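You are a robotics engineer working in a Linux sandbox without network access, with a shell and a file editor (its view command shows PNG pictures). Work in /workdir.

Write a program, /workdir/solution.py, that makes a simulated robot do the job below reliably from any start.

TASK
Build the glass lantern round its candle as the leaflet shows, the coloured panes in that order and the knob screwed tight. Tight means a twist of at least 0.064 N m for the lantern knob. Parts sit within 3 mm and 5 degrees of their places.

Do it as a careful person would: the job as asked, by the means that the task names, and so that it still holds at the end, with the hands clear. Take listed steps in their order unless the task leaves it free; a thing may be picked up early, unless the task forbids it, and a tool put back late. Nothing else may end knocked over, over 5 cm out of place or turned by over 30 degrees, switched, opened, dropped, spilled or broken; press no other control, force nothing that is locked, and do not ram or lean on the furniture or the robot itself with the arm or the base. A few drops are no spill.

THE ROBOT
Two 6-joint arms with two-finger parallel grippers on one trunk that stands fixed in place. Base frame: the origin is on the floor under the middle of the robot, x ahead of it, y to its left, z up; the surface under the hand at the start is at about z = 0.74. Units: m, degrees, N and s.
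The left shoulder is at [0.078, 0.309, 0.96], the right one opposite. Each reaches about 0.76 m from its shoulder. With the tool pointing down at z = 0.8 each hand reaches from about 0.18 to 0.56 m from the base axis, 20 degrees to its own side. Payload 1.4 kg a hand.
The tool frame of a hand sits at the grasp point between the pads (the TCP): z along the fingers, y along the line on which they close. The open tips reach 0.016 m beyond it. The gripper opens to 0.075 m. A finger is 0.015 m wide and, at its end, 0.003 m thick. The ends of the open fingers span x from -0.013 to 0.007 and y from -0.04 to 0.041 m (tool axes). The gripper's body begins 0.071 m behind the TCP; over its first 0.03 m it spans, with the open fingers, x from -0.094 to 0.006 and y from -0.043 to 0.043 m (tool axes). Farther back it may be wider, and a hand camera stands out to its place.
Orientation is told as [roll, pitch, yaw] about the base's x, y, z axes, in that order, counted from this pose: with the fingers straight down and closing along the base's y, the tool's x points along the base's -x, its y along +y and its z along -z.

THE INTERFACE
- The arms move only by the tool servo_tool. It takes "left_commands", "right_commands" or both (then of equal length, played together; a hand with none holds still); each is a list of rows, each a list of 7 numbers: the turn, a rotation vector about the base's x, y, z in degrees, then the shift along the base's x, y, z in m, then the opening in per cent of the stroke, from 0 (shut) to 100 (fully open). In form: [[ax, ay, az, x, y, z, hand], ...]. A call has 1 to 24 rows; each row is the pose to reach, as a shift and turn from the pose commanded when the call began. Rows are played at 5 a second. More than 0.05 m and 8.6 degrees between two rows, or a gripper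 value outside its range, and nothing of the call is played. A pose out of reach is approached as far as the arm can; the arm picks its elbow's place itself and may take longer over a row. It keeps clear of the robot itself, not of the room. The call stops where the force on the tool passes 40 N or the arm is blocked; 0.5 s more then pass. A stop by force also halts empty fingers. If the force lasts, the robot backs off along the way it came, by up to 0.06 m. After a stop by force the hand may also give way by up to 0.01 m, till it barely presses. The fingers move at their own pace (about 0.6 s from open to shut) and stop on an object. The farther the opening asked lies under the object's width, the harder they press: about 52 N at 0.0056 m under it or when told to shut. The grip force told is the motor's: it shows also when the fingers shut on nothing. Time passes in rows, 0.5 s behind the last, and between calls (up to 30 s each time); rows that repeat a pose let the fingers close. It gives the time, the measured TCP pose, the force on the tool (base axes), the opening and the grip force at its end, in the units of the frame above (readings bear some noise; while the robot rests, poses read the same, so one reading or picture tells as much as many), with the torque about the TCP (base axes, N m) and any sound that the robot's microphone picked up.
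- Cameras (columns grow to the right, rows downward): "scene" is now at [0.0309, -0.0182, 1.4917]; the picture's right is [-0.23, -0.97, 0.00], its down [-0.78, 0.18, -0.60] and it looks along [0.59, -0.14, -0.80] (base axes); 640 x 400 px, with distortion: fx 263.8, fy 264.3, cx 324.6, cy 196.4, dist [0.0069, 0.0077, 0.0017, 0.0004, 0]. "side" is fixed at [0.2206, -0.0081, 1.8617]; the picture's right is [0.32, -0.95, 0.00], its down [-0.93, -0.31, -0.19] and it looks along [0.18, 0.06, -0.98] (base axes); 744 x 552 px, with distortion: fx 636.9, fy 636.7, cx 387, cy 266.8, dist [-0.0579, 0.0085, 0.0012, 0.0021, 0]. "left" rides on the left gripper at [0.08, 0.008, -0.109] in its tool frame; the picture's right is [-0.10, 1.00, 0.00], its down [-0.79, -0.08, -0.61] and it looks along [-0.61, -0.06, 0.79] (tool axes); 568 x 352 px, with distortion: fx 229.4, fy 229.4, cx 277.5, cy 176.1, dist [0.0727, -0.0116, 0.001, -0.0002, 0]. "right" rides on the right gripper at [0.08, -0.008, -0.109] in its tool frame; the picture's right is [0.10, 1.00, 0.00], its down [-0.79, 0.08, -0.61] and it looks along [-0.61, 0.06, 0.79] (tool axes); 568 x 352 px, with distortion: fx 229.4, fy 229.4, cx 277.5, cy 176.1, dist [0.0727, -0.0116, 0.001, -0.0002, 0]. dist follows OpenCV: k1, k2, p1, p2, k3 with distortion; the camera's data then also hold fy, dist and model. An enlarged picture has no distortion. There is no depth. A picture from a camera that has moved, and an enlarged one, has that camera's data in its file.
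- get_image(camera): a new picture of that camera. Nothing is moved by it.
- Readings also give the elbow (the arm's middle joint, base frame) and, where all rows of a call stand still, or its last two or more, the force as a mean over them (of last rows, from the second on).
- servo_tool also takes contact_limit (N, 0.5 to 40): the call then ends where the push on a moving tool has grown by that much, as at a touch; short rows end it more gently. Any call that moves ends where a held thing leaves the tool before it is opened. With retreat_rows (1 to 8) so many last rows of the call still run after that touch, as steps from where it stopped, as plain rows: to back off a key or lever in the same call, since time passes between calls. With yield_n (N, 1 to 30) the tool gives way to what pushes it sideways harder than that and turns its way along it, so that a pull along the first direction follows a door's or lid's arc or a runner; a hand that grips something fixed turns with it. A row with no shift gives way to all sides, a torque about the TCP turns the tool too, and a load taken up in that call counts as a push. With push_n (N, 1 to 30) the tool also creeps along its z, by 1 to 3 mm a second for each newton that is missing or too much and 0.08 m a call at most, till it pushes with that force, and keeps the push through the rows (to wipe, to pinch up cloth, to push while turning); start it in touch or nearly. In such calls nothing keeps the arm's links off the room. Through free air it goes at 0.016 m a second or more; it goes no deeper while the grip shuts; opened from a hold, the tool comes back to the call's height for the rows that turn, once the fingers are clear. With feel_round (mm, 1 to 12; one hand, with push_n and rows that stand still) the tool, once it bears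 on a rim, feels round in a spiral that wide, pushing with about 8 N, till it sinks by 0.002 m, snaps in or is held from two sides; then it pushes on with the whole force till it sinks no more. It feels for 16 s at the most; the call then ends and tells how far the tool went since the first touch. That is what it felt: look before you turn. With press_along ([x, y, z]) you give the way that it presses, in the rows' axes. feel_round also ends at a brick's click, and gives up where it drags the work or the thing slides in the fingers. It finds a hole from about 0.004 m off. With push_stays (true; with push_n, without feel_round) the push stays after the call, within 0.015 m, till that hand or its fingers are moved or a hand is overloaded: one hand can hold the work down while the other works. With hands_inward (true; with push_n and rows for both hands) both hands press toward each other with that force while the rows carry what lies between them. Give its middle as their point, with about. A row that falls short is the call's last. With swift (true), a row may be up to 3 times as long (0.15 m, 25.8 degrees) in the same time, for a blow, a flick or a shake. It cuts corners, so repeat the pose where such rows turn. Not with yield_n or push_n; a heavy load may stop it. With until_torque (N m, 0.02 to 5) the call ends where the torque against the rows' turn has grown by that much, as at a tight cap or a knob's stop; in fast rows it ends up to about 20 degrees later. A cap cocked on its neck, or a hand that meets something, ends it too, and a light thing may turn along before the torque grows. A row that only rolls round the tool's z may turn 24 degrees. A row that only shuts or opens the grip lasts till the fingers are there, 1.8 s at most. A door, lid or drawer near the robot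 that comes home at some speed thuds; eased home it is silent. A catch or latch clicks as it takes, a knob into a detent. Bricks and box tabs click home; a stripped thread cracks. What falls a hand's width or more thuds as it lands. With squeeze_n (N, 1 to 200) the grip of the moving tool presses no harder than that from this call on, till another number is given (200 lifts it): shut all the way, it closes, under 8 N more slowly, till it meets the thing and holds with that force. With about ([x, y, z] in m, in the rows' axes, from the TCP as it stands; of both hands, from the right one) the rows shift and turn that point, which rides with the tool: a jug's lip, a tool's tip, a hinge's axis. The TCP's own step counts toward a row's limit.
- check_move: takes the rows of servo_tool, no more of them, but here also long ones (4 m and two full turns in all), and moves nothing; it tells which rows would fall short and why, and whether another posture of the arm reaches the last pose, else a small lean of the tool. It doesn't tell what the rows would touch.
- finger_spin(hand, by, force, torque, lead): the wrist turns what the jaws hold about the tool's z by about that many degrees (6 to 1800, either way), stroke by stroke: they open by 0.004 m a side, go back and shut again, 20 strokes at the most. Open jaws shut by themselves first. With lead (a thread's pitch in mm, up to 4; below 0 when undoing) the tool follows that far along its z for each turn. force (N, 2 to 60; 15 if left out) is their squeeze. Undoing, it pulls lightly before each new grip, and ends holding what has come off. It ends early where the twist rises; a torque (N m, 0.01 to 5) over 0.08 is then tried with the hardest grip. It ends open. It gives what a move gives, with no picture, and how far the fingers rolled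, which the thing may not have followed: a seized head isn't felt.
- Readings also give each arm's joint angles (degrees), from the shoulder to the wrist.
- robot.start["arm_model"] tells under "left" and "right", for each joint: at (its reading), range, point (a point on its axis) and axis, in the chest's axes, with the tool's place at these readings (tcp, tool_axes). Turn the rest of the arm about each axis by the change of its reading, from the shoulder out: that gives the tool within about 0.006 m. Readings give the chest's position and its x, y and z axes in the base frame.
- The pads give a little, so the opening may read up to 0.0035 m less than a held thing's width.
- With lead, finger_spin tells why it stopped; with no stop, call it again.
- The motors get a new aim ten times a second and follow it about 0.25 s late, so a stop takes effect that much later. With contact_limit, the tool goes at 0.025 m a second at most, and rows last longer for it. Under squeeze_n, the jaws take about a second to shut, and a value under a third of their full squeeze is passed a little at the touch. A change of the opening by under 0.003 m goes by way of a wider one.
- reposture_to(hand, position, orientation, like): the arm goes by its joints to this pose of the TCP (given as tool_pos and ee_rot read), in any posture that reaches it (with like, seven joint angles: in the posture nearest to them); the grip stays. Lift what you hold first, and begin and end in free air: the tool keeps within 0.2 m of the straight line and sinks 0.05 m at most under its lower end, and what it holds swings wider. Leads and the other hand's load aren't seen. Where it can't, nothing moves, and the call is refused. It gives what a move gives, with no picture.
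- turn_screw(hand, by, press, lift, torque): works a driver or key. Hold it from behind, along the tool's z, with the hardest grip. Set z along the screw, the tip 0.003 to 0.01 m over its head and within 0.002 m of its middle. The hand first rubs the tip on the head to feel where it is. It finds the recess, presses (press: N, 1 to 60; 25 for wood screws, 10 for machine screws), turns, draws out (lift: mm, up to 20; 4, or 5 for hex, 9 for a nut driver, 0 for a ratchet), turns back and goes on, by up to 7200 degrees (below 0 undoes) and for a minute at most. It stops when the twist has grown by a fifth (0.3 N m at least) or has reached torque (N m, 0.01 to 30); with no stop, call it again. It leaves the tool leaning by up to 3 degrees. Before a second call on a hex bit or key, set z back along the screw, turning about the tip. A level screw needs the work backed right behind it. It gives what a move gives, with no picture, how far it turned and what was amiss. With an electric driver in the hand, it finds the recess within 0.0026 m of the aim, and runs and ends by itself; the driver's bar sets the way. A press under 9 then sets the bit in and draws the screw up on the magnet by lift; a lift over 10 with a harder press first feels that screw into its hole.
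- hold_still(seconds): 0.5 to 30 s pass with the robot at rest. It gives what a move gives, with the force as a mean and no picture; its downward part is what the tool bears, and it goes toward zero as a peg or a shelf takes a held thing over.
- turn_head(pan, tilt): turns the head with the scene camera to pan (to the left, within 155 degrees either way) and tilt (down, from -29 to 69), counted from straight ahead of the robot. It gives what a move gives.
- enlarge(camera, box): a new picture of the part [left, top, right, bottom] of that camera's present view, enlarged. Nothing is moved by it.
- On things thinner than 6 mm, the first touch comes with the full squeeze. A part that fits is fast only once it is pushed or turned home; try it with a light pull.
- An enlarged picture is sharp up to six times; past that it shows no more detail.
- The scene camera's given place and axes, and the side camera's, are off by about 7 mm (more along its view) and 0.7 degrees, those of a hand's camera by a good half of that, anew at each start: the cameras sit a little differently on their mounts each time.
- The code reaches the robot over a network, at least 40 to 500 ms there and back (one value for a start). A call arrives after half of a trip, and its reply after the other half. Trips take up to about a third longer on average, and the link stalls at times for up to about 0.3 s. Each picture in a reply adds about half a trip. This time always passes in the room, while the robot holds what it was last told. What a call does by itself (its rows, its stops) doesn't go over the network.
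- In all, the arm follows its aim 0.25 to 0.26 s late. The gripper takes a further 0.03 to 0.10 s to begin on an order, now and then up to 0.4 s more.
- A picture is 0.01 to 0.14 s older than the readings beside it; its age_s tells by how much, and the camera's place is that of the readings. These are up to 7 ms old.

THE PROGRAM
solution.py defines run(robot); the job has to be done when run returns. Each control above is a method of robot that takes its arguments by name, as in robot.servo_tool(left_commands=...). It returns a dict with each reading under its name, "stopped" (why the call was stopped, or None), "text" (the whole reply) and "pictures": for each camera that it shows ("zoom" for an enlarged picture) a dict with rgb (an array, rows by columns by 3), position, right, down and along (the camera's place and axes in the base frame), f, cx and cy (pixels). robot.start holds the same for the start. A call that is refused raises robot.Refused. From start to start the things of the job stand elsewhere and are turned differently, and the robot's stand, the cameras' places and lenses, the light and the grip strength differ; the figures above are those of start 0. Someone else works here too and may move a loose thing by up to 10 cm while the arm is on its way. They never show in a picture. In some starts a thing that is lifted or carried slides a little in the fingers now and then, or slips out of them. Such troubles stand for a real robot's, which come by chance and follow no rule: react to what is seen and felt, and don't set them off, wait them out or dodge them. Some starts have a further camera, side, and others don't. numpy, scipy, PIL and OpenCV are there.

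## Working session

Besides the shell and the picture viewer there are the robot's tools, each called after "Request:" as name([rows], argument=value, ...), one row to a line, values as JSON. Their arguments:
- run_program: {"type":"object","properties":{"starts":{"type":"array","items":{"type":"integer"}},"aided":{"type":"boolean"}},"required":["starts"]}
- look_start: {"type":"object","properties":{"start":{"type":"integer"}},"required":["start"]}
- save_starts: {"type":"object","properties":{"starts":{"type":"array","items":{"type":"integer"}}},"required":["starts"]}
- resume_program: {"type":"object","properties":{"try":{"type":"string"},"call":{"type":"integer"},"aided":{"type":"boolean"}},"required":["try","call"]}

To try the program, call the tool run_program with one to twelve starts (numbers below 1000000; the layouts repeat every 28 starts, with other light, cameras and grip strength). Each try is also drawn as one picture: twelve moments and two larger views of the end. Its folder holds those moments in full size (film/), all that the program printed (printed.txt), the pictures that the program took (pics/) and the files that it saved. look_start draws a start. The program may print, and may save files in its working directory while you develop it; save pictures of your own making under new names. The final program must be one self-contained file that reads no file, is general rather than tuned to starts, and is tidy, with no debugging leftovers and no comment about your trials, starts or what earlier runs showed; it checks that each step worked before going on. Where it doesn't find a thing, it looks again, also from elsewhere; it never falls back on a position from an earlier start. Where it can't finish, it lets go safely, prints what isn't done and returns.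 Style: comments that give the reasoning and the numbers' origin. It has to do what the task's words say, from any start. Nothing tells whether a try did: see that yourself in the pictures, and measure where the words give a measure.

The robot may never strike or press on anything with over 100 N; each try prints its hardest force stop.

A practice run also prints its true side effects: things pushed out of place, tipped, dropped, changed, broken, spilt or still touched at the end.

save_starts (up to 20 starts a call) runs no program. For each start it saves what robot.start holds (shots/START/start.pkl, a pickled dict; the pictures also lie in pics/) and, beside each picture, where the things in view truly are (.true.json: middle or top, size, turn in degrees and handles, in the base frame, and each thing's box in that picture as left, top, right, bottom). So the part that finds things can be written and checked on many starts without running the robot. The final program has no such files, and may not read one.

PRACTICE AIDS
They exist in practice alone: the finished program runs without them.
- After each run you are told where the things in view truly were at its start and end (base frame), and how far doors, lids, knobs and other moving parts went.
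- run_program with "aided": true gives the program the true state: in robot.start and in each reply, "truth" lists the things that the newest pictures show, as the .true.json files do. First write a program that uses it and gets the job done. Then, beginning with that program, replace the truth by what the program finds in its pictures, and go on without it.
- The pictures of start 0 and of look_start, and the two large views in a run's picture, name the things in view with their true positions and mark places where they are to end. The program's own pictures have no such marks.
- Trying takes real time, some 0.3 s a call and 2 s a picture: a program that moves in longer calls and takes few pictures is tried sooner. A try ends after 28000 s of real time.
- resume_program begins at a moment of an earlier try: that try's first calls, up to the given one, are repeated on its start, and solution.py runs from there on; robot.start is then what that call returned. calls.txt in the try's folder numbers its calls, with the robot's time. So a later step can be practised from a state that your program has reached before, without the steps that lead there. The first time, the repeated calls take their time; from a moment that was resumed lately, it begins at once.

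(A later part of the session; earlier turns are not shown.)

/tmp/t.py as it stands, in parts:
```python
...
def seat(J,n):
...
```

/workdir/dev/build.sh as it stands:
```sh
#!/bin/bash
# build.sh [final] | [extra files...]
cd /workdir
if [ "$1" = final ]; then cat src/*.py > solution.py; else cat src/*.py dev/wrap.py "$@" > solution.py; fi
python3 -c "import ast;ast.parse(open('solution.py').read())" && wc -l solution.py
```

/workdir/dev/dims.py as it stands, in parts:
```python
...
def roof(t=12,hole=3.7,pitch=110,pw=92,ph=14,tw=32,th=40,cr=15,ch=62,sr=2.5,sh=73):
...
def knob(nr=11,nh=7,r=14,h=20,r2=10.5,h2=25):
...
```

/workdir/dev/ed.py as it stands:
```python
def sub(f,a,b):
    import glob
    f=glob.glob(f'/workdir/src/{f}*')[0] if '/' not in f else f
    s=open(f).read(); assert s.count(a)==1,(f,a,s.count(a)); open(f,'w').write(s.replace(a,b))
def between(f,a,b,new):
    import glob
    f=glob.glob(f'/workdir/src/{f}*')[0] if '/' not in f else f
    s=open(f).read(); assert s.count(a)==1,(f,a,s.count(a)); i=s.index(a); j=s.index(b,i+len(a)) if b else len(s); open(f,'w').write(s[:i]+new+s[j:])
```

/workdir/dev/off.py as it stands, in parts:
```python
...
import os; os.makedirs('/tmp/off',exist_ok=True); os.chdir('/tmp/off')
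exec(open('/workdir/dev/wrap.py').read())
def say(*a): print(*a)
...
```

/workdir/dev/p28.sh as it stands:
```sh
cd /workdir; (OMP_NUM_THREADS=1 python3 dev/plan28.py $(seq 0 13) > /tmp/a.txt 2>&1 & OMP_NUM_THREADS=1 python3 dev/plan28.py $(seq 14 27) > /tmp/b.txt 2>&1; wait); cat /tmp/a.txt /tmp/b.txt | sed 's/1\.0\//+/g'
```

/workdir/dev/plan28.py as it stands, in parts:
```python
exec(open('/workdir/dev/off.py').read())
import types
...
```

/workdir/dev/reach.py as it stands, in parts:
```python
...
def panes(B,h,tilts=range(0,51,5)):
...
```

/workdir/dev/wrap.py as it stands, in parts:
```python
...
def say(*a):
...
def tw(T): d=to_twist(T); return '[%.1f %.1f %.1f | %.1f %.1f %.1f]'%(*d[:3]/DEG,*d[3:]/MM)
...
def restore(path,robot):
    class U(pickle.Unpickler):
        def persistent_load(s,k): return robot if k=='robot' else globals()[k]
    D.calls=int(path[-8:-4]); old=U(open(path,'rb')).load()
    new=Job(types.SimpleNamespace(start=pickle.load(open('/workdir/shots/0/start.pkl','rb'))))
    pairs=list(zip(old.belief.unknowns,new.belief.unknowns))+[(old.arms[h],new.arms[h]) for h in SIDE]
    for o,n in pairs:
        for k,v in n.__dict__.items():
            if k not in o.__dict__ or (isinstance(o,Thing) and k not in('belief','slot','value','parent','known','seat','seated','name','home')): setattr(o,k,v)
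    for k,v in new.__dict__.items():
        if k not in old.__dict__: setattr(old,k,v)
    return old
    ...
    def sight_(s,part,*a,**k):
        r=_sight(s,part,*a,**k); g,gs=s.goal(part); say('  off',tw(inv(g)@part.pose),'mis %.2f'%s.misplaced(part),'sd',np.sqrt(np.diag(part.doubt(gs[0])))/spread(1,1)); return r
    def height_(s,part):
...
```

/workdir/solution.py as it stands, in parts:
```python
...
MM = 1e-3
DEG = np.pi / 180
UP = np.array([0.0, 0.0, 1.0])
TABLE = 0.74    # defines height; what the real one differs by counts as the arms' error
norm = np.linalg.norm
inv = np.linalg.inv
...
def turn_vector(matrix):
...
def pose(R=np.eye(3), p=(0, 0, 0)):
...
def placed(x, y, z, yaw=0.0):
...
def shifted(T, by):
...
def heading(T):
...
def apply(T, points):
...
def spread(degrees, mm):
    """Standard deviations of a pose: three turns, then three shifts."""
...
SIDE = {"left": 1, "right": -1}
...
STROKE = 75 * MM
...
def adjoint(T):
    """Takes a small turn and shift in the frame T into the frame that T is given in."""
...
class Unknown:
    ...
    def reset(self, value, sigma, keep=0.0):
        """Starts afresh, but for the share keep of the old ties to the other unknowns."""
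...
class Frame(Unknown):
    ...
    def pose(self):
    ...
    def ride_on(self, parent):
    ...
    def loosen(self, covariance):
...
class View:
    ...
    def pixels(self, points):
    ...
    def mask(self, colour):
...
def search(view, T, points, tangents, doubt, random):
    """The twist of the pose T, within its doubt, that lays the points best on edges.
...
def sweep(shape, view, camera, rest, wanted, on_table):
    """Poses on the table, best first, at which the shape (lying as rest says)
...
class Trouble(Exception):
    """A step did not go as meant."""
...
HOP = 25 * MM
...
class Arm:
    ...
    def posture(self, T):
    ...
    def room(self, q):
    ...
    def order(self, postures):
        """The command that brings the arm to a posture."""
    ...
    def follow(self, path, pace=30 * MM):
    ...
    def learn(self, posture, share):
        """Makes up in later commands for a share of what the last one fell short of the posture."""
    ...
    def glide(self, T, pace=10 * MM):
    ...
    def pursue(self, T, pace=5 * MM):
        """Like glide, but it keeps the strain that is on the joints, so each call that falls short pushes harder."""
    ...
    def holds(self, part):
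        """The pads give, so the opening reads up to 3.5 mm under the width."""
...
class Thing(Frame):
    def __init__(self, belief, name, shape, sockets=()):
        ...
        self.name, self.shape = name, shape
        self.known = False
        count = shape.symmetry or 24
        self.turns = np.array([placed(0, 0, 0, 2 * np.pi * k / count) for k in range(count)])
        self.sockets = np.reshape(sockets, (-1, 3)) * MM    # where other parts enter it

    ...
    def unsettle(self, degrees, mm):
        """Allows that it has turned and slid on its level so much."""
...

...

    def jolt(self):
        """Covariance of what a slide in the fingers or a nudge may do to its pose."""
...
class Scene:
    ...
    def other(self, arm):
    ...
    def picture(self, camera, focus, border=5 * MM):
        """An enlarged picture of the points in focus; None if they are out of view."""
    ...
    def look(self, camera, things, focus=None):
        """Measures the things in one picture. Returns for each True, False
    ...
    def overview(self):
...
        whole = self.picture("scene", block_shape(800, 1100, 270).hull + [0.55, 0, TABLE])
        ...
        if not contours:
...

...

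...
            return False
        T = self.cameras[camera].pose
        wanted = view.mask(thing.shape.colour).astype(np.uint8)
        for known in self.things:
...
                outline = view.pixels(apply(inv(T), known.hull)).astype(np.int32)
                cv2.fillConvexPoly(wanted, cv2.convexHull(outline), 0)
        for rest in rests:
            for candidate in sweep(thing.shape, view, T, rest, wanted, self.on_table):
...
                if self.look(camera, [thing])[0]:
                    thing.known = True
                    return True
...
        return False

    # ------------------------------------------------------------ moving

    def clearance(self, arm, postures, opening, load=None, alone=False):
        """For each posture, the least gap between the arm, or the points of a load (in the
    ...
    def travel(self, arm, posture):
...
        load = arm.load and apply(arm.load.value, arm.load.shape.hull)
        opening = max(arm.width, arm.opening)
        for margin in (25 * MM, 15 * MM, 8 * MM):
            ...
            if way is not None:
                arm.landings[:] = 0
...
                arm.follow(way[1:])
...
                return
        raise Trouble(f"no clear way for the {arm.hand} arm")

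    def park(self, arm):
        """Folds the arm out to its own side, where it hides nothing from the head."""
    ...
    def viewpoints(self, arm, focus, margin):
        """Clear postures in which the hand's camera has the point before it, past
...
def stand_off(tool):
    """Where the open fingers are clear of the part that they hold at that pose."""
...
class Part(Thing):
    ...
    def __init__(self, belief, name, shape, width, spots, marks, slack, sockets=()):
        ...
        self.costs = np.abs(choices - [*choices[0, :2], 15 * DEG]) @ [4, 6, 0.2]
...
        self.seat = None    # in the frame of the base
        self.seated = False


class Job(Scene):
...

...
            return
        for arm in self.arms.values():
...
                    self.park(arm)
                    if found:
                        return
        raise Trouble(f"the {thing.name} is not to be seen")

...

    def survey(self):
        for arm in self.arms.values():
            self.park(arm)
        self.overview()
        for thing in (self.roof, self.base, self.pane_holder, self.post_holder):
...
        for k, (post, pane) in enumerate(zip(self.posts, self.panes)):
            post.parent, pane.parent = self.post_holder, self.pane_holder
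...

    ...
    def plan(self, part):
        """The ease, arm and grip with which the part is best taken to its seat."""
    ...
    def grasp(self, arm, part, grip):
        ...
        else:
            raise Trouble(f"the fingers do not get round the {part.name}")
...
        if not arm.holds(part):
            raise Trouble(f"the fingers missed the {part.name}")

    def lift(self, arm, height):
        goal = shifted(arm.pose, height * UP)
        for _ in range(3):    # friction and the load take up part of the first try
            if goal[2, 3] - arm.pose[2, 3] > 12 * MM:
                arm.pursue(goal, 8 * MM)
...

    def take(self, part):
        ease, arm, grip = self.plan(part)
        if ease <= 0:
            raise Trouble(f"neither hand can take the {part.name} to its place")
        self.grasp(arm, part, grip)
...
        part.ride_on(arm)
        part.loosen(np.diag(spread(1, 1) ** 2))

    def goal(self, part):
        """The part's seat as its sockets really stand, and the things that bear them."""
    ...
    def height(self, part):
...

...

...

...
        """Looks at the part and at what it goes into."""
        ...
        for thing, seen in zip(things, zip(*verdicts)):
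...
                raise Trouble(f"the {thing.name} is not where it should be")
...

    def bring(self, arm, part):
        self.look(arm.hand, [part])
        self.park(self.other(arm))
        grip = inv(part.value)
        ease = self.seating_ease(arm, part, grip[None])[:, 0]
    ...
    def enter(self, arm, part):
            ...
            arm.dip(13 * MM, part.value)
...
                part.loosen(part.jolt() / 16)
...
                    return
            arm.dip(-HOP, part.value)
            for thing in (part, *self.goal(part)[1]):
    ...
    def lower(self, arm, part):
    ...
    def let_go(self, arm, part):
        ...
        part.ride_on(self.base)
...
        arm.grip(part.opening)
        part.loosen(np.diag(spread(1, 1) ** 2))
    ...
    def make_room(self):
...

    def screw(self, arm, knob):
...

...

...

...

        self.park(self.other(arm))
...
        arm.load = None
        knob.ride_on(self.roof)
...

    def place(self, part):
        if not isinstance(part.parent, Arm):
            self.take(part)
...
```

```bash
cd /workdir; awk '/range/{f=1} !f||/ R |ROBOT|TROUB|range|Error|END/' runs/022_start17/log.txt | grep -v " look " | cut -c1-190
```

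```text
0 t0 start
266 t0 CHECKPOINT place roof
266 t0 > grasp right roof tilt 30 pad [ 0.  0. 55.] q [  5.  26.  31. -86.  -4.  -8.]
268 t602   move l [ 203  534 1070] err [3.1 0.8 5.1] dq [-0.15 -1.28  0.52 -1.51 -0.49  0.14] w21.4 F [0.8, -1.0, -1.0]
269 t606   move r [ 450 -270  852] err [-0.   3.8 -4.3] dq [ 0.42  0.76 -0.02 -0.39  0.48  0.6 ] w51.1 F [1.2, 0.5, 0.2]
271 t610   move r [ 461 -273  802] err [1.  1.9 3.6] dq [ 0.14 -0.42 -0.4   0.69  0.36  0.21] w51.1 F [0.0, 1.0, 0.9]
273 t616   land .23456 [0.5 -0.2 0.4 | -0.2 -0.7 -0.4] trim [-0.1  0.5  0.2 -0.3  0.2  0.2]
276 t622   pursue r [ 449 -276  831] err [-11.4  -0.6 -17.9] [-0.2  3.2  0.1] F [0.7, -0.3, -2.7] [0.01, 0.01, -0.01]
277 t624   pursue r [ 459 -275  849] err [-1.1  0.  -0.1] [-0.   0.3  0.1] F [0.8, 0.0, -2.9] [0.0, 0.01, 0.0]
278 t624 CHECKPOINT bring right roof
279 t632   move r [449 -24 974] err [ -1.8  -4.  -10.6] dq [-0.45  0.44  1.29 -0.18  0.77  0.47] w33.1 F [0.0, -1.3, -2.3]
281 t632   off [-0.7 1.7 0.4 | -3.3 -4.7 24.5] sd [0.1  0.18 0.41 0.45 0.41 0.32]
281 t632 > enter right roof
282 t639   land 123456 [-1.1 1.2 -0.5 | 1.2 -2.4 -11.9] trim [ 0.3 -1.7  0.6 -0.8  0.1  0.1]
282 t639   at [-1.1 1.2 -0.5 | 1.2 -2.4 14.1] F[0.3, 2.3, -0.7]
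283 t644   land 1234.. [-0.6 0.6 0.0 | -3.2 -1.9 -2.3] trim [ 0.3 -1.7  0.5 -1.1  0.1  0.1]
283 t644   at [-0.6 0.6 0.0 | -3.2 -1.9 23.7] F[1.5, 2.1, -2.2]
284 t650   land .2345. [-0.4 0.3 0.0 | -1.8 -1.2 -0.7] trim [ 0.3 -1.8  0.6 -1.3  0.   0.1]
284 t650   at [-0.4 0.3 0.0 | -1.8 -1.2 25.3] F[1.9, 0.4, -2.0]
286 t650   off [-0.5 0.3 0.1 | -2.4 -1.1 24.9] sd [0.09 0.17 0.41 0.46 0.4  0.32]
288 t650   off [-0.5 0.3 0.1 | -2.5 -1.0 25.0] sd [0.09 0.17 0.41 0.45 0.4  0.3 ]
289 t659   land 1234.. [-0.0 0.1 0.1 | -2.5 -0.7 -1.7] trim [ 0.3 -1.6  0.3 -1.1  0.   0.1]
289 t659   at [-0.0 0.1 0.1 | -2.5 -0.7 12.3] F[0.8, 0.9, -1.3]
290 t664   land .2345. [-0.3 0.1 0.1 | -1.6 -0.9 -1.2] trim [ 0.3 -1.6  0.2 -1.2 -0.   0.1]
290 t664   at [-0.3 0.1 0.1 | -1.6 -0.9 12.8] F[1.2, 0.7, -1.6]
291 t669   land .234.. [-0.3 0.1 0.1 | -0.9 -0.3 0.3] trim [ 0.3 -1.6  0.2 -1.3 -0.   0.1]
291 t669   at [-0.3 0.1 0.1 | -0.9 -0.3 14.3] F[1.0, 1.3, -1.3]
293 t669   off [-0.3 0.1 0.2 | -1.1 -0.3 14.2] sd [0.09 0.17 0.41 0.45 0.39 0.3 ]
294 t673   at [0.6 -0.9 0.1 | -0.8 -0.4 3.2] F[0.4, 1.5, -1.8]
294 t673 > lower right roof
295 t675   pursue r [449 -21 954] err [-1.4 -1.1  5.7] [ 0.4 -0.7  0. ] F [-1.4, -0.3, -2.3] [0.0, 0.03, 0.01]
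295 t675   at [0.4 -0.6 0.0 | -1.2 -0.6 3.8] F[-1.4, -0.3, -2.3]
296 t677   pursue r [451 -20 950] err [-0.1  0.4  2.6] [ 0.1 -0.2  0.1] F [-1.1, -1.2, -1.5] [0.01, 0.06, -0.01]
296 t677   at [0.1 -0.2 0.1 | -0.4 0.6 0.6] F[-1.1, -1.2, -1.5]
296 t677 > let_go right roof
297 t680   move r [451 -19 951] err [0.3 0.6 0.8] dq [ 0.07 -0.03 -0.08 -0.07 -0.11  0.02] w33.1 F [1.4, 1.0, -1.8]
299 t684   move r [ 444  -17 1015] err [1.6 0.  1.1] dq [-0.21 -0.45  0.63 -0.95  0.34  0.46] w51.4 F [0.0, -0.9, -1.5]
301 t684   off [0.1 -0.1 0.3 | 0.1 1.0 0.8] sd [0.09 0.18 0.42 0.48 0.38 0.33]
301 t684 CHECKPOINT place knob
301 t684 > grasp left knob tilt 50 pad [ 0.   0.  17.5] q [-69.  58. -10. -99.  -8.  -6.]
303 t692   move r [ 197 -535 1071] err [2.1 0.6 4.2] dq [ 0.45 -0.61 -0.18 -0.32  0.01  0.01] w51.4 F [0.4, -0.4, -0.4]
305 t707   move l [ 273 -261  830] err [ 8.3 -3.2 18.3] dq [ 0.56 -1.66 -0.03 -0.55  0.55  0.76] w46.2 F [-0.5, -0.2, 0.4]
307 t712   move l [ 270 -271  765] err [3.6 1.9 6.3] dq [ 0.39 -1.07  0.8  -0.14  0.07  0.29] w46.2 F [0.6, 1.6, 0.1]
309 t718   land 1234.6 [0.6 -0.5 0.7 | -7.1 -4.8 -0.3] trim [ 0.2  0.7  0.4 -0.7 -0.2  0.1]
311 t724   land 1234.6 [0.1 -0.4 0.3 | -2.1 -0.4 -0.6] trim [ 0.3  0.8  0.3 -0.5 -0.2  0.2]
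314 t730   pursue l [ 264 -265  784] err [ -3.4   9.5 -26.4] [2.9 1.  0.1] F [-0.5, 0.8, -0.8] [0.01, 0.03, -0.01]
315 t732   pursue l [ 267 -273  808] err [ 0.2  1.6 -1.8] [0.5 0.1 0. ] F [0.2, -0.6, -1.4] [0.0, -0.05, -0.03]
316 t732 CHECKPOINT bring left knob
317 t738   move l [450 -24 993] err [ -1.3  -2.2 -16.2] dq [-0.03  1.45  0.57 -0.15 -0.86  0.41] w27.1 F [-0.6, -1.0, -0.3]
319 t738   off [1.8 0.7 -0.2 | -2.7 -1.5 17.0] sd [0.39 0.43 1.53 0.41 0.28 0.13]
319 t738 > enter left knob
320 t746   land .2345. [1.6 0.1 0.0 | 0.6 -0.2 -11.4] trim [ 0.3 -1.2  0.3 -0.6  0.5 -0. ]
320 t746   at [1.6 0.1 0.0 | 0.6 -0.2 13.6] F[0.8, -2.0, -0.5]
321 t751   land .234.6 [0.3 0.3 0.5 | 0.3 0.7 -0.3] trim [ 0.3 -1.2  0.3 -0.7  0.5  0.2]
321 t751   at [0.3 0.3 0.5 | 0.3 0.7 24.7] F[0.3, -1.1, 0.4]
323 t751   off [0.4 0.3 0.6 | 0.9 0.4 24.0] sd [0.28 0.31 1.53 0.3  0.21 0.11]
325 t751   off [0.4 0.3 0.6 | 0.9 0.5 24.1] sd [0.23 0.26 1.53 0.25 0.17 0.09]
326 t760   land .23456 [0.2 -0.0 -1.5 | 0.1 1.5 0.3] trim [ 0.3 -1.2  0.4 -0.8  0.5  0.2]
326 t760   at [0.2 -0.0 -1.5 | 0.1 1.5 13.3] F[1.0, -1.7, -0.6]
327 t764   land .234.. [-0.1 0.1 -1.4 | 0.0 -0.3 0.2] trim [ 0.3 -1.3  0.5 -0.9  0.5  0.2]
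327 t764   at [-0.1 0.1 -1.4 | 0.0 -0.3 13.2] F[0.8, -1.1, -0.1]
329 t764   off [-0.1 0.1 -1.4 | 0.1 -0.7 12.8] sd [0.2  0.22 1.53 0.24 0.16 0.08]
330 t769   at [-1.3 -0.3 -1.4 | 1.6 0.9 6.9] F[1.0, -1.8, 0.7]
332 t769   off [-1.3 -0.3 -1.4 | 0.9 -0.9 6.1] sd [0.19 0.21 1.53 0.24 0.17 0.09]
332 t769 ease [ 1.   -3.95 -3.95 -3.95 -3.95 -3.95 -3.95 -3.95 -3.95 -3.95 -3.95 -3.95 -3.95 -3.95 -3.95 -3.95 -3.95  1.    1.    1.    1.    1.    1.    1.  ]
332 t769 range 0.0 -74.99999999999999
339 t783 R 0 75 h 5.81 tq [-0.01, 0.0, 0.02] [-1.2, -0.9, -2.0] 11.0 roof [-0.6 -0.2 -2.4 | -1.7 4.6 1.7] [-0.4 -0.2 -0.3 | 0.4 0.2 1.6]
346 t801 R 1 150 h 5.71 tq [-0.01, -0.01, -0.03] [-0.1, 0.1, 0.4] 38.4 roof [-0.4 -0.1 -0.1 | -5.2 0.4 1.6] [-0.3 -0.1 0.6 | -0.5 -0.2 1.5]
353 t817 R 2 225 h 5.56 tq [0.0, 0.02, 0.0] [-2.1, 1.4, 1.5] 6.5 roof [-0.3 -0.1 -0.6 | 1.6 -2.3 1.5] [-0.3 -0.1 0.4 | 0.5 -0.7 1.5]
360 t832 R 3 300 h 5.37 tq [-0.02, 0.01, 0.0] [-0.2, -0.1, 1.2] 5.6 roof [-0.3 -0.1 -0.0 | 0.8 -1.7 1.4] [-0.2 -0.1 0.1 | 0.8 -1.1 1.4]
367 t848 R 4 375 h 5.17 tq [-0.02, 0.0, 0.06] [-0.8, 0.4, 1.6] 6.2 roof [-0.2 -0.1 -0.1 | 0.5 -1.5 1.4] [-0.2 -0.1 0.0 | 0.7 -1.2 1.4]
374 t864 R 5 450 h 4.93 tq [0.04, -0.02, 0.05] [1.5, -0.2, -0.7] 6.1 roof [-0.2 -0.1 -0.3 | 0.9 -2.2 1.4] [-0.2 -0.1 0.0 | 0.7 -1.4 1.3]
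381 t879 R 6 525 h 4.75 tq [0.02, 0.0, -0.04] [0.2, -0.1, 0.2] 6.8 roof [-0.2 -0.1 -0.6 | 1.4 -2.6 1.3] [-0.2 -0.1 0.0 | 0.7 -1.5 1.3]
388 t895 R 7 600 h 4.53 tq [0.01, -0.07, 0.02] [-2.6, 0.7, 0.7] 6.1 roof [-0.2 -0.1 -0.2 | 0.7 -2.4 1.3] [-0.2 -0.1 -0.0 | 0.5 -1.5 1.3]
395 t910 R 8 675 h 4.31 tq [0.03, 0.03, 0.02] [-0.4, 0.9, 0.7] 6.4 roof [-0.2 -0.1 -0.2 | 0.4 -1.8 1.3] [-0.2 -0.1 -0.1 | 0.6 -1.5 1.3]
402 t927 R 9 750 h 4.15 tq [0.0, 0.04, 0.04] [-1.3, 0.6, 1.2] 9.4 roof [-0.2 -0.1 -0.5 | 0.8 -2.8 1.3] [-0.2 -0.0 -0.0 | 0.5 -1.4 1.3]
409 t943 R 10 825 h 3.95 tq [-0.03, -0.04, 0.05] [-0.8, 0.8, -0.2] 10.2 roof [-0.2 -0.0 -0.2 | 0.5 -1.7 1.3] [-0.2 -0.0 -0.1 | 0.6 -1.6 1.3]
416 t958 R 11 900 h 3.74 tq [0.04, -0.01, 0.07] [-0.1, 0.9, 1.1] 8.6 roof [-0.2 -0.0 -0.4 | 0.9 -2.4 1.3] [-0.2 -0.0 -0.0 | 0.6 -1.4 1.3]
423 t974 R 12 975 h 3.54 tq [0.0, 0.03, 0.04] [-1.0, 0.6, 0.3] 7.6 roof [-0.1 -0.0 -0.5 | 0.7 -2.3 1.3] [-0.1 -0.0 -0.0 | 0.6 -1.5 1.3]
430 t989 R 13 1050 h 3.34 tq [0.03, -0.04, 0.05] [-1.7, 1.5, -0.6] 4.5 roof [-0.1 -0.0 -0.3 | 0.4 -2.0 1.3] [-0.1 -0.0 -0.1 | 0.5 -1.6 1.3]
437 t1006 R 14 1125 h 3.13 tq [0.01, -0.1, 0.05] [-0.9, 0.8, 0.1] 9.8 roof [-0.1 -0.0 -0.1 | 0.5 -1.8 1.3] [-0.1 -0.0 -0.1 | 0.6 -1.6 1.3]
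444 t1021 R 15 1200 h 2.94 tq [-0.04, 0.04, 0.05] [-2.0, -0.3, 0.4] 7.4 roof [-0.1 -0.0 -0.2 | 0.4 -1.7 1.3] [-0.1 -0.0 -0.0 | 0.6 -1.6 1.3]
451 t1037 R 16 1275 h 2.69 tq [0.02, -0.02, 0.04] [-1.0, 0.7, 0.8] 6.0 roof [-0.1 -0.0 -0.4 | 0.8 -2.5 1.3] [-0.1 -0.0 -0.0 | 0.6 -1.5 1.3]
458 t1053 R 17 1350 h 2.47 tq [-0.05, -0.02, 0.02] [-1.8, 2.3, 0.1] 6.6 roof [-0.1 -0.0 -0.4 | 0.7 -2.7 1.4] [-0.1 -0.0 0.0 | 0.6 -1.5 1.4]
465 t1068 R 18 1425 h 2.30 tq [0.01, -0.07, 0.08] [-2.0, 1.0, 0.2] 7.3 roof [-0.1 -0.0 -0.2 | 0.5 -2.3 1.4] [-0.1 -0.0 -0.0 | 0.5 -1.5 1.4]
472 t1084 R 19 1500 h 2.09 tq [-0.04, -0.04, 0.02] [-0.8, 1.4, 0.3] 7.4 roof [-0.1 -0.0 -0.2 | 0.6 -2.3 1.4] [-0.1 -0.0 0.0 | 0.7 -1.5 1.4]
479 t1099 R 20 1575 h 1.92 tq [-0.03, -0.01, 0.06] [-1.4, 1.2, 0.2] 8.5 roof [-0.1 -0.0 -0.5 | 1.1 -3.1 1.4] [-0.1 -0.0 -0.0 | 0.6 -1.5 1.4]
486 t1116 R 21 1650 h 1.67 tq [0.0, -0.03, 0.0] [-2.0, 1.2, -0.4] 10.4 roof [-0.1 -0.0 -0.2 | 0.7 -2.6 1.4] [-0.1 -0.0 0.0 | 0.5 -1.5 1.4]
493 t1132 R 22 1725 h 1.55 tq [-0.01, -0.09, 0.03] [-1.5, 1.1, -0.6] 7.5 roof [-0.1 -0.0 -0.2 | 0.5 -1.9 1.4] [-0.1 -0.0 -0.1 | 0.5 -1.5 1.4]
500 t1147 R 23 1800 h 1.26 tq [-0.03, -0.02, 0.02] [-0.1, 1.0, 0.8] 7.1 roof [-0.1 -0.0 -0.2 | 0.4 -2.0 1.4] [-0.1 -0.0 0.1 | 0.4 -1.5 1.4]
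507 t1162 R 24 1875 h 1.10 tq [-0.01, -0.01, 0.03] [-1.7, 2.2, -0.2] 5.5 roof [-0.1 -0.0 -0.4 | 0.8 -2.6 1.4] [-0.1 -0.0 0.0 | 0.6 -1.5 1.4]
514 t1178 R 25 1950 h 0.87 tq [-0.03, -0.01, 0.04] [-0.5, 0.7, -0.1] 6.4 roof [-0.1 -0.0 -0.2 | 0.3 -1.9 1.4] [-0.1 -0.0 -0.0 | 0.5 -1.5 1.4]
521 t1194 R 26 2025 h 0.67 tq [-0.02, 0.03, 0.04] [-1.1, 1.0, -0.1] 7.5 roof [-0.1 -0.0 -0.4 | 1.0 -3.1 1.4] [-0.1 -0.0 0.0 | 0.5 -1.4 1.4]
528 t1209 R 27 2100 h 0.48 tq [-0.05, 0.04, 0.01] [-0.7, 0.6, 0.3] 5.8 roof [-0.1 -0.0 -0.5 | 0.7 -2.6 1.4] [-0.1 -0.0 -0.0 | 0.5 -1.4 1.4]
535 t1225 R 28 2175 h 0.27 tq [0.0, 0.0, 0.0] [-0.1, 0.4, -1.1] 5.2 roof [-0.1 -0.0 -0.2 | 0.2 -1.8 1.4] [-0.1 -0.0 -0.0 | 0.4 -1.6 1.4]
542 t1240 R 29 2250 h 0.09 tq [-0.01, -0.01, 0.09] [-0.9, 0.9, -0.8] 7.2 roof [-0.1 -0.0 -2.0 | 0.7 -1.5 1.4] [-0.1 -0.0 -0.2 | 0.5 -0.9 1.4]
548 t1251 END cpu 24
```

```bash
cd /workdir
cat > /tmp/e.py <<'EOF'
import sys; sys.path.insert(0,'/workdir/dev')
from ed import *
sub('60','''        load = arm.load and apply(arm.load.value, arm.load.shape.hull)
''','''        arm.order(posture)
        load = arm.load and apply(arm.load.value, arm.load.shape.hull)
''')
sub('60','''                arm.landings[:] = 0
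                arm.follow(way[1:])
                arm.learn(posture, 0.4)
''','''                arm.landings[:] = 0
                arm.trim *= arm.load is not None    # elsewhere only a load's share of it holds good
                arm.follow(way[1:])
                arm.learn(posture, 0.7)
''')
between('60','    def find(self','    # ------------------------------------------------------------ moving','''    def find(self, thing, camera, rests=(np.eye(4),)):
        """Searches the whole table for a thing, which may lie in any of the ways in rests."""
        before, thing.known, thing.parent = thing.pose, False, None
        view = self.picture(camera, np.c_[np.linspace(self.table, np.roll(self.table, 2, 0), 9).reshape(-1, 2),
                                          np.full(36, TABLE)], 20 * MM)
        if view is None:
            return False
        T = self.cameras[camera].pose
        wanted = view.mask(thing.shape.colour).astype(np.uint8)
        for known in self.things:
            if known.parent is not thing:
                outline = view.pixels(apply(inv(T), known.hull)).astype(np.int32)
                cv2.fillConvexPoly(wanted, cv2.convexHull(outline), 0)
        for rest in rests:
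            for candidate in sweep(thing.shape, view, T, rest, wanted, self.on_table):
                thing.reset(thing.likest(candidate, before), spread(0.05, 0.1))
                thing.unsettle(3, max(3, thing.shape.radius / 14 / MM))
                if self.look(camera, [thing])[0]:
                    thing.known = True
                    return True
        thing.value = before
        return False

''')
sub('60','''        """Finds the blue table and the leaflet on it, and returns a picture of the table."""''','''        """Finds the blue table and the leaflet on it."""''')
sub('60','''        return self.picture("scene", np.c_[self.table, np.full(4, TABLE)], 20 * MM)
''','')
sub('60','''        self.loosen(np.diag(spread((0, 0, degrees), (mm, mm, 0)) ** 2))
''','''        root = adjoint(pose(self.pose[:3, :3].T)) * spread((0, 0, degrees), (mm, mm, 0))
        self.loosen(root @ root.T)

    def likest(self, T, other):
        """Of the poses that look like T, the one nearest to the other."""
        return max(T @ self.turns, key=lambda turned: (turned * other)[:3, :3].sum())
''')
sub('60','''        self.known = False
        self.sockets''','''        self.known = False
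        count = shape.symmetry or 24
        self.turns = np.array([placed(0, 0, 0, 2 * np.pi * k / count) for k in range(count)])
        self.sockets''')
sub('70','''        count = shape.symmetry or 24
        self.turns = np.array([placed(0, 0, 0, 2 * np.pi * k / count) for k in range(count)])
''','''        self.home = None    # the parent and the pose that it was taken from
''')
between('70','    def survey(self','        for k, (post, pane)','''    def search(self, thing):
        """Finds a thing with the head, else with each hand from over the table."""
        if self.find(thing, "scene"):
            return
        for arm in self.arms.values():
            for x in (0.5, 0.35):
                postures, eyes = self.viewpoints(arm, np.array([x, self.table[:, 1].mean() + 0.15 * SIDE[arm.hand],
                                                                TABLE + 0.1]), 60 * MM)
                if len(postures) and not arm.load:
                    self.travel(arm, postures[eyes[:, 2].argmax()])
                    found = self.find(thing, arm.hand)
                    self.park(arm)
                    if found:
                        return
        raise Trouble(f"the {thing.name} is not to be seen")

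    def review(self):
        """Checks that what stands loose on the table is still in its place. Returns what isn't."""
        loose = [thing for thing in (self.base, self.pane_holder, self.post_holder, *self.parts)
                 if thing.parent is None]
        known = [thing for thing in loose if thing.known]
        for thing, seen in zip(known, self.look("scene", known)):
            thing.known = seen or self.look("scene", [thing])[0] is not False
        return [thing for thing in loose if not thing.known]

    def survey(self):
        for arm in self.arms.values():
            self.park(arm)
        self.overview()
        for thing in (self.roof, self.base, self.pane_holder, self.post_holder):
            self.search(thing)
''')
sub('70','''            if not self.find(thing, view):
                raise Trouble(f"the {thing.name} is not to be seen")
''','''            self.search(thing)
''')
between('70','    def lift(self','    def goal(self','''    def lift(self, arm, height):
        goal = shifted(arm.pose, height * UP)
        for _ in range(3):    # friction and the load take up part of the first try
            if goal[2, 3] - arm.pose[2, 3] > 12 * MM:
                arm.pursue(goal, 8 * MM)
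        arm.trim = (arm.command - arm.motors) * [0, 1, 1, 1, 0, 0]

    def take(self, part):
        ease, arm, grip = self.plan(part)
        if ease <= 0:
            raise Trouble(f"neither hand can take the {part.name} to its place")
        self.grasp(arm, part, grip)
        arm.load, part.home = part, (part.parent, part.value)
        part.ride_on(arm)
        part.loosen(np.diag(spread(1, 1) ** 2))

''')
sub('70','''    def sight(self, part, cameras):''','''    def entered(self, part):
        """Whether the part is in its sockets, however little."""
        T = inv(self.goal(part)[0]) @ part.pose
        return (norm(T[:2, 3]) < 10 * MM and T[2, 2] > np.cos(10 * DEG)
                and -5 * MM < T[2, 3] < part.depth - min(3 * MM, part.depth / 6))

    def misplaced(self, part):
        """How far the part is from its seat, as a share of the task's 3 mm and 5 degrees."""
        T = inv(part.likest(self.base.pose @ part.seat, part.pose)) @ part.pose
        angles = turn_vector(T[:3, :3])[:3 if part.shape.symmetry else 2]
        return max(norm(apply(T, part.shape.middle) - part.shape.middle) / (3 * MM), norm(angles) / (5 * DEG))

    def sight(self, part, cameras):''')
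sub('70','''            if self.height(part) < part.depth - min(3 * MM, part.depth / 6):
                return
''','''            if self.height(part) < part.depth + 2 * MM:    # a slide in the fingers reads like that too
                part.loosen(part.jolt() / 16)
                self.sight(part, [arm.hand, "scene", self.other(arm).hand], strict=False)
                if self.entered(part):
                    return
''')
sub('70','def sight(self, part, cameras):','def sight(self, part, cameras, strict=True):')
sub('70','if False in seen and True not in seen:','if strict and False in seen and True not in seen:')
sub('70','''    def bring(self, arm, part):
        self.park(self.other(arm))
''','''    def bring(self, arm, part):
        self.look(arm.hand, [part])
        self.park(self.other(arm))
''')
sub('70','        arm.trim /= 2\n','        arm.trim[:] = 0\n')
sub('70','''        arm.grip(0)
        if not arm.holds''','''        arm.grip(0, squeeze_n=200)
        if not arm.holds''')
between('70','    def screw(self',None,'''    def screw(self, arm, knob):
        """Turns the knob down stroke by stroke, with the hand swinging round it."""
        grip, facing = inv(knob.value), heading(knob.pose)

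        def postures(yaws, press=0):
            return arm.posture(np.array([placed(*knob.pose[:3, 3] - press * UP, facing + yaw) @ grip for yaw in yaws]))

        def reach(limit):
            yaws = np.linspace(0, limit, 16)
            clear = (arm.room(postures(yaws)) > 10 * DEG) & (self.clearance(arm, postures(yaws), STROKE) > 3 * MM)
            return yaws[np.cumprod(clear[1:]).sum()]

        def stroke(start, end, back, squeeze):
            """Returns the twist that is felt at its end."""
            arm.grip(0, squeeze_n=squeeze)
            if not arm.holds(knob):
                raise Trouble("the fingers missed the knob")
            arm.follow(postures(np.linspace(start, end, 30), 2 * MM), 24 * MM)
            twist = arm.reply[arm.hand + "_ft_torque"][2]
            arm.grip(knob.opening + 8 * MM)
            arm.follow(postures(np.linspace(end, back, 30)))
            arm.learn(postures([back])[0], 0.5)
            self.roof.unsettle(1, 2)
            knob.loosen(np.diag(spread(0.3, (0.1, 0.1, 0.7)) ** 2))
            self.sight(knob, [arm.hand, "scene"])
            return twist

        self.park(self.other(arm))
        first, last = reach(75 * DEG), reach(-75 * DEG)
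        arm.load = None
        knob.ride_on(self.roof)
        free = [stroke(0, last, first, 10)]
        while self.height(knob) > 0.45 * MM and len(free) < 3000 * DEG / (first - last):
            free.append(stroke(first, last, first, 10))
        self.tighten(arm, stroke, free, first, last)

    def place(self, part):
        if not isinstance(part.parent, Arm):
            self.take(part)
            if not self.entered(part):
                self.lift(part.parent, 50 * MM)
        arm = part.parent
        if not self.entered(part):
            self.bring(arm, part)
            self.enter(arm, part)
        part.seat = part.likest(part.seat, inv(self.base.pose) @ part.pose)
        if part is self.knob:
            self.screw(arm, part)
        else:
            self.lower(arm, part)
        self.let_go(arm, part)
        self.base.unsettle(0.3, 0.5)
        self.sight(part, self.cameras)
        if self.misplaced(part) > 1.3:
            raise Trouble(f"the {part.name} does not sit right")
        part.seated = True

    # ------------------------------------------------------------ when things go wrong

    def draw_back(self, arm):
        """Takes the hand out of whatever it was doing."""
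        arm.grip(arm.opening)
        part = arm.load
        if part and norm((self.goal(part)[0] - part.pose)[:2, 3]) < 30 * MM:
            self.lift(arm, part.depth + HOP - self.height(part))
        elif not part:
            arm.trim[:] = 0
            arm.glide(arm.pose)
            arm.grip(arm.opening or arm.width + 18 * MM)
            for T in (stand_off(arm.pose), shifted(stand_off(arm.pose), 50 * MM * UP)):
                if arm.room(arm.posture(T)) > 0 and T[2, 3] < TABLE + 0.32:
                    arm.glide(T)

    def recover(self, part):
        for arm in self.arms.values():
            if arm.load and not arm.holds(arm.load):
                arm.load = None
                part.ride_on(None)
                part.known = False
            self.draw_back(arm)
        for thing in self.review():    # before the arms sweep past it, if it shows
            if thing is not part or not part.home:
                self.find(thing, "scene")
        for arm in self.arms.values():
            self.park(arm)
        for thing in self.review():
            if thing is not part:
                self.search(thing)
        if isinstance(part.parent, Arm):
            return
        # It may be where it was last seen, or have fallen back or into its seat.
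        places = [(part.parent, part.value)] * part.known + [part.home, (self.base, part.seat)] * bool(part.home)
        for part.parent, T in places:
            part.reset(T, spread(0.5, 0.5))
            part.loosen(part.jolt())
            part.known = self.look("scene", [part])[0] is not False
            if part.known:
                break
        else:
            self.search(part)
        part.seated = part is not self.knob and part.seat is not None and self.misplaced(part) < 1

    def finish(self):
        for part in self.parts:
            for attempt in range(5):
                try:
                    if attempt and not part.seated:
                        self.recover(part)
                    if not part.seated:
                        if self.review():
                            raise Trouble("something has been moved")
                        if part is self.panes[0] and not isinstance(part.parent, Arm):
                            self.make_room()
                        self.place(part)
                except Trouble as trouble:
                    print(f"At the {part.name}: {trouble}.")
            if not part.seated:
                return

    def build(self):
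        self.survey()
        self.finish()


def run(robot):
    Job(robot).build()
''')
sub('/workdir/dev/wrap.py',"say('  off',tw(inv(g)@part.pose),","say('  off',tw(inv(g)@part.pose),'mis %.2f'%s.misplaced(part),")
sub('/workdir/dev/wrap.py',"'seat','seated','name')","'seat','seated','name','home')")
EOF
python3 /tmp/e.py
cat > exp/g1.py <<'EOF'
def tighten(self,arm,stroke,free,first,last):
    say('R free',len(free),np.mean(free),np.std(free),first/DEG,last/DEG)
    for sq in (10,10,10):
        t=stroke(first,last,first,sq); say('R',sq,t,self.height(self.knob)/MM,heading(self.base.pose)/DEG)
    for sq in (6,10,15,15,22,22,32,32,50,50):
        t=stroke(first,first-40*DEG,first,sq); say('R',sq,t,self.height(self.knob)/MM,heading(self.base.pose)/DEG)
    stroke(first,first-40*DEG,0,10)
Job.tighten=tighten
EOF
dev/build.sh exp/g1.py; python3 -m pyflakes solution.py 2>/dev/null | head
```

```text
1884 solution.py
```

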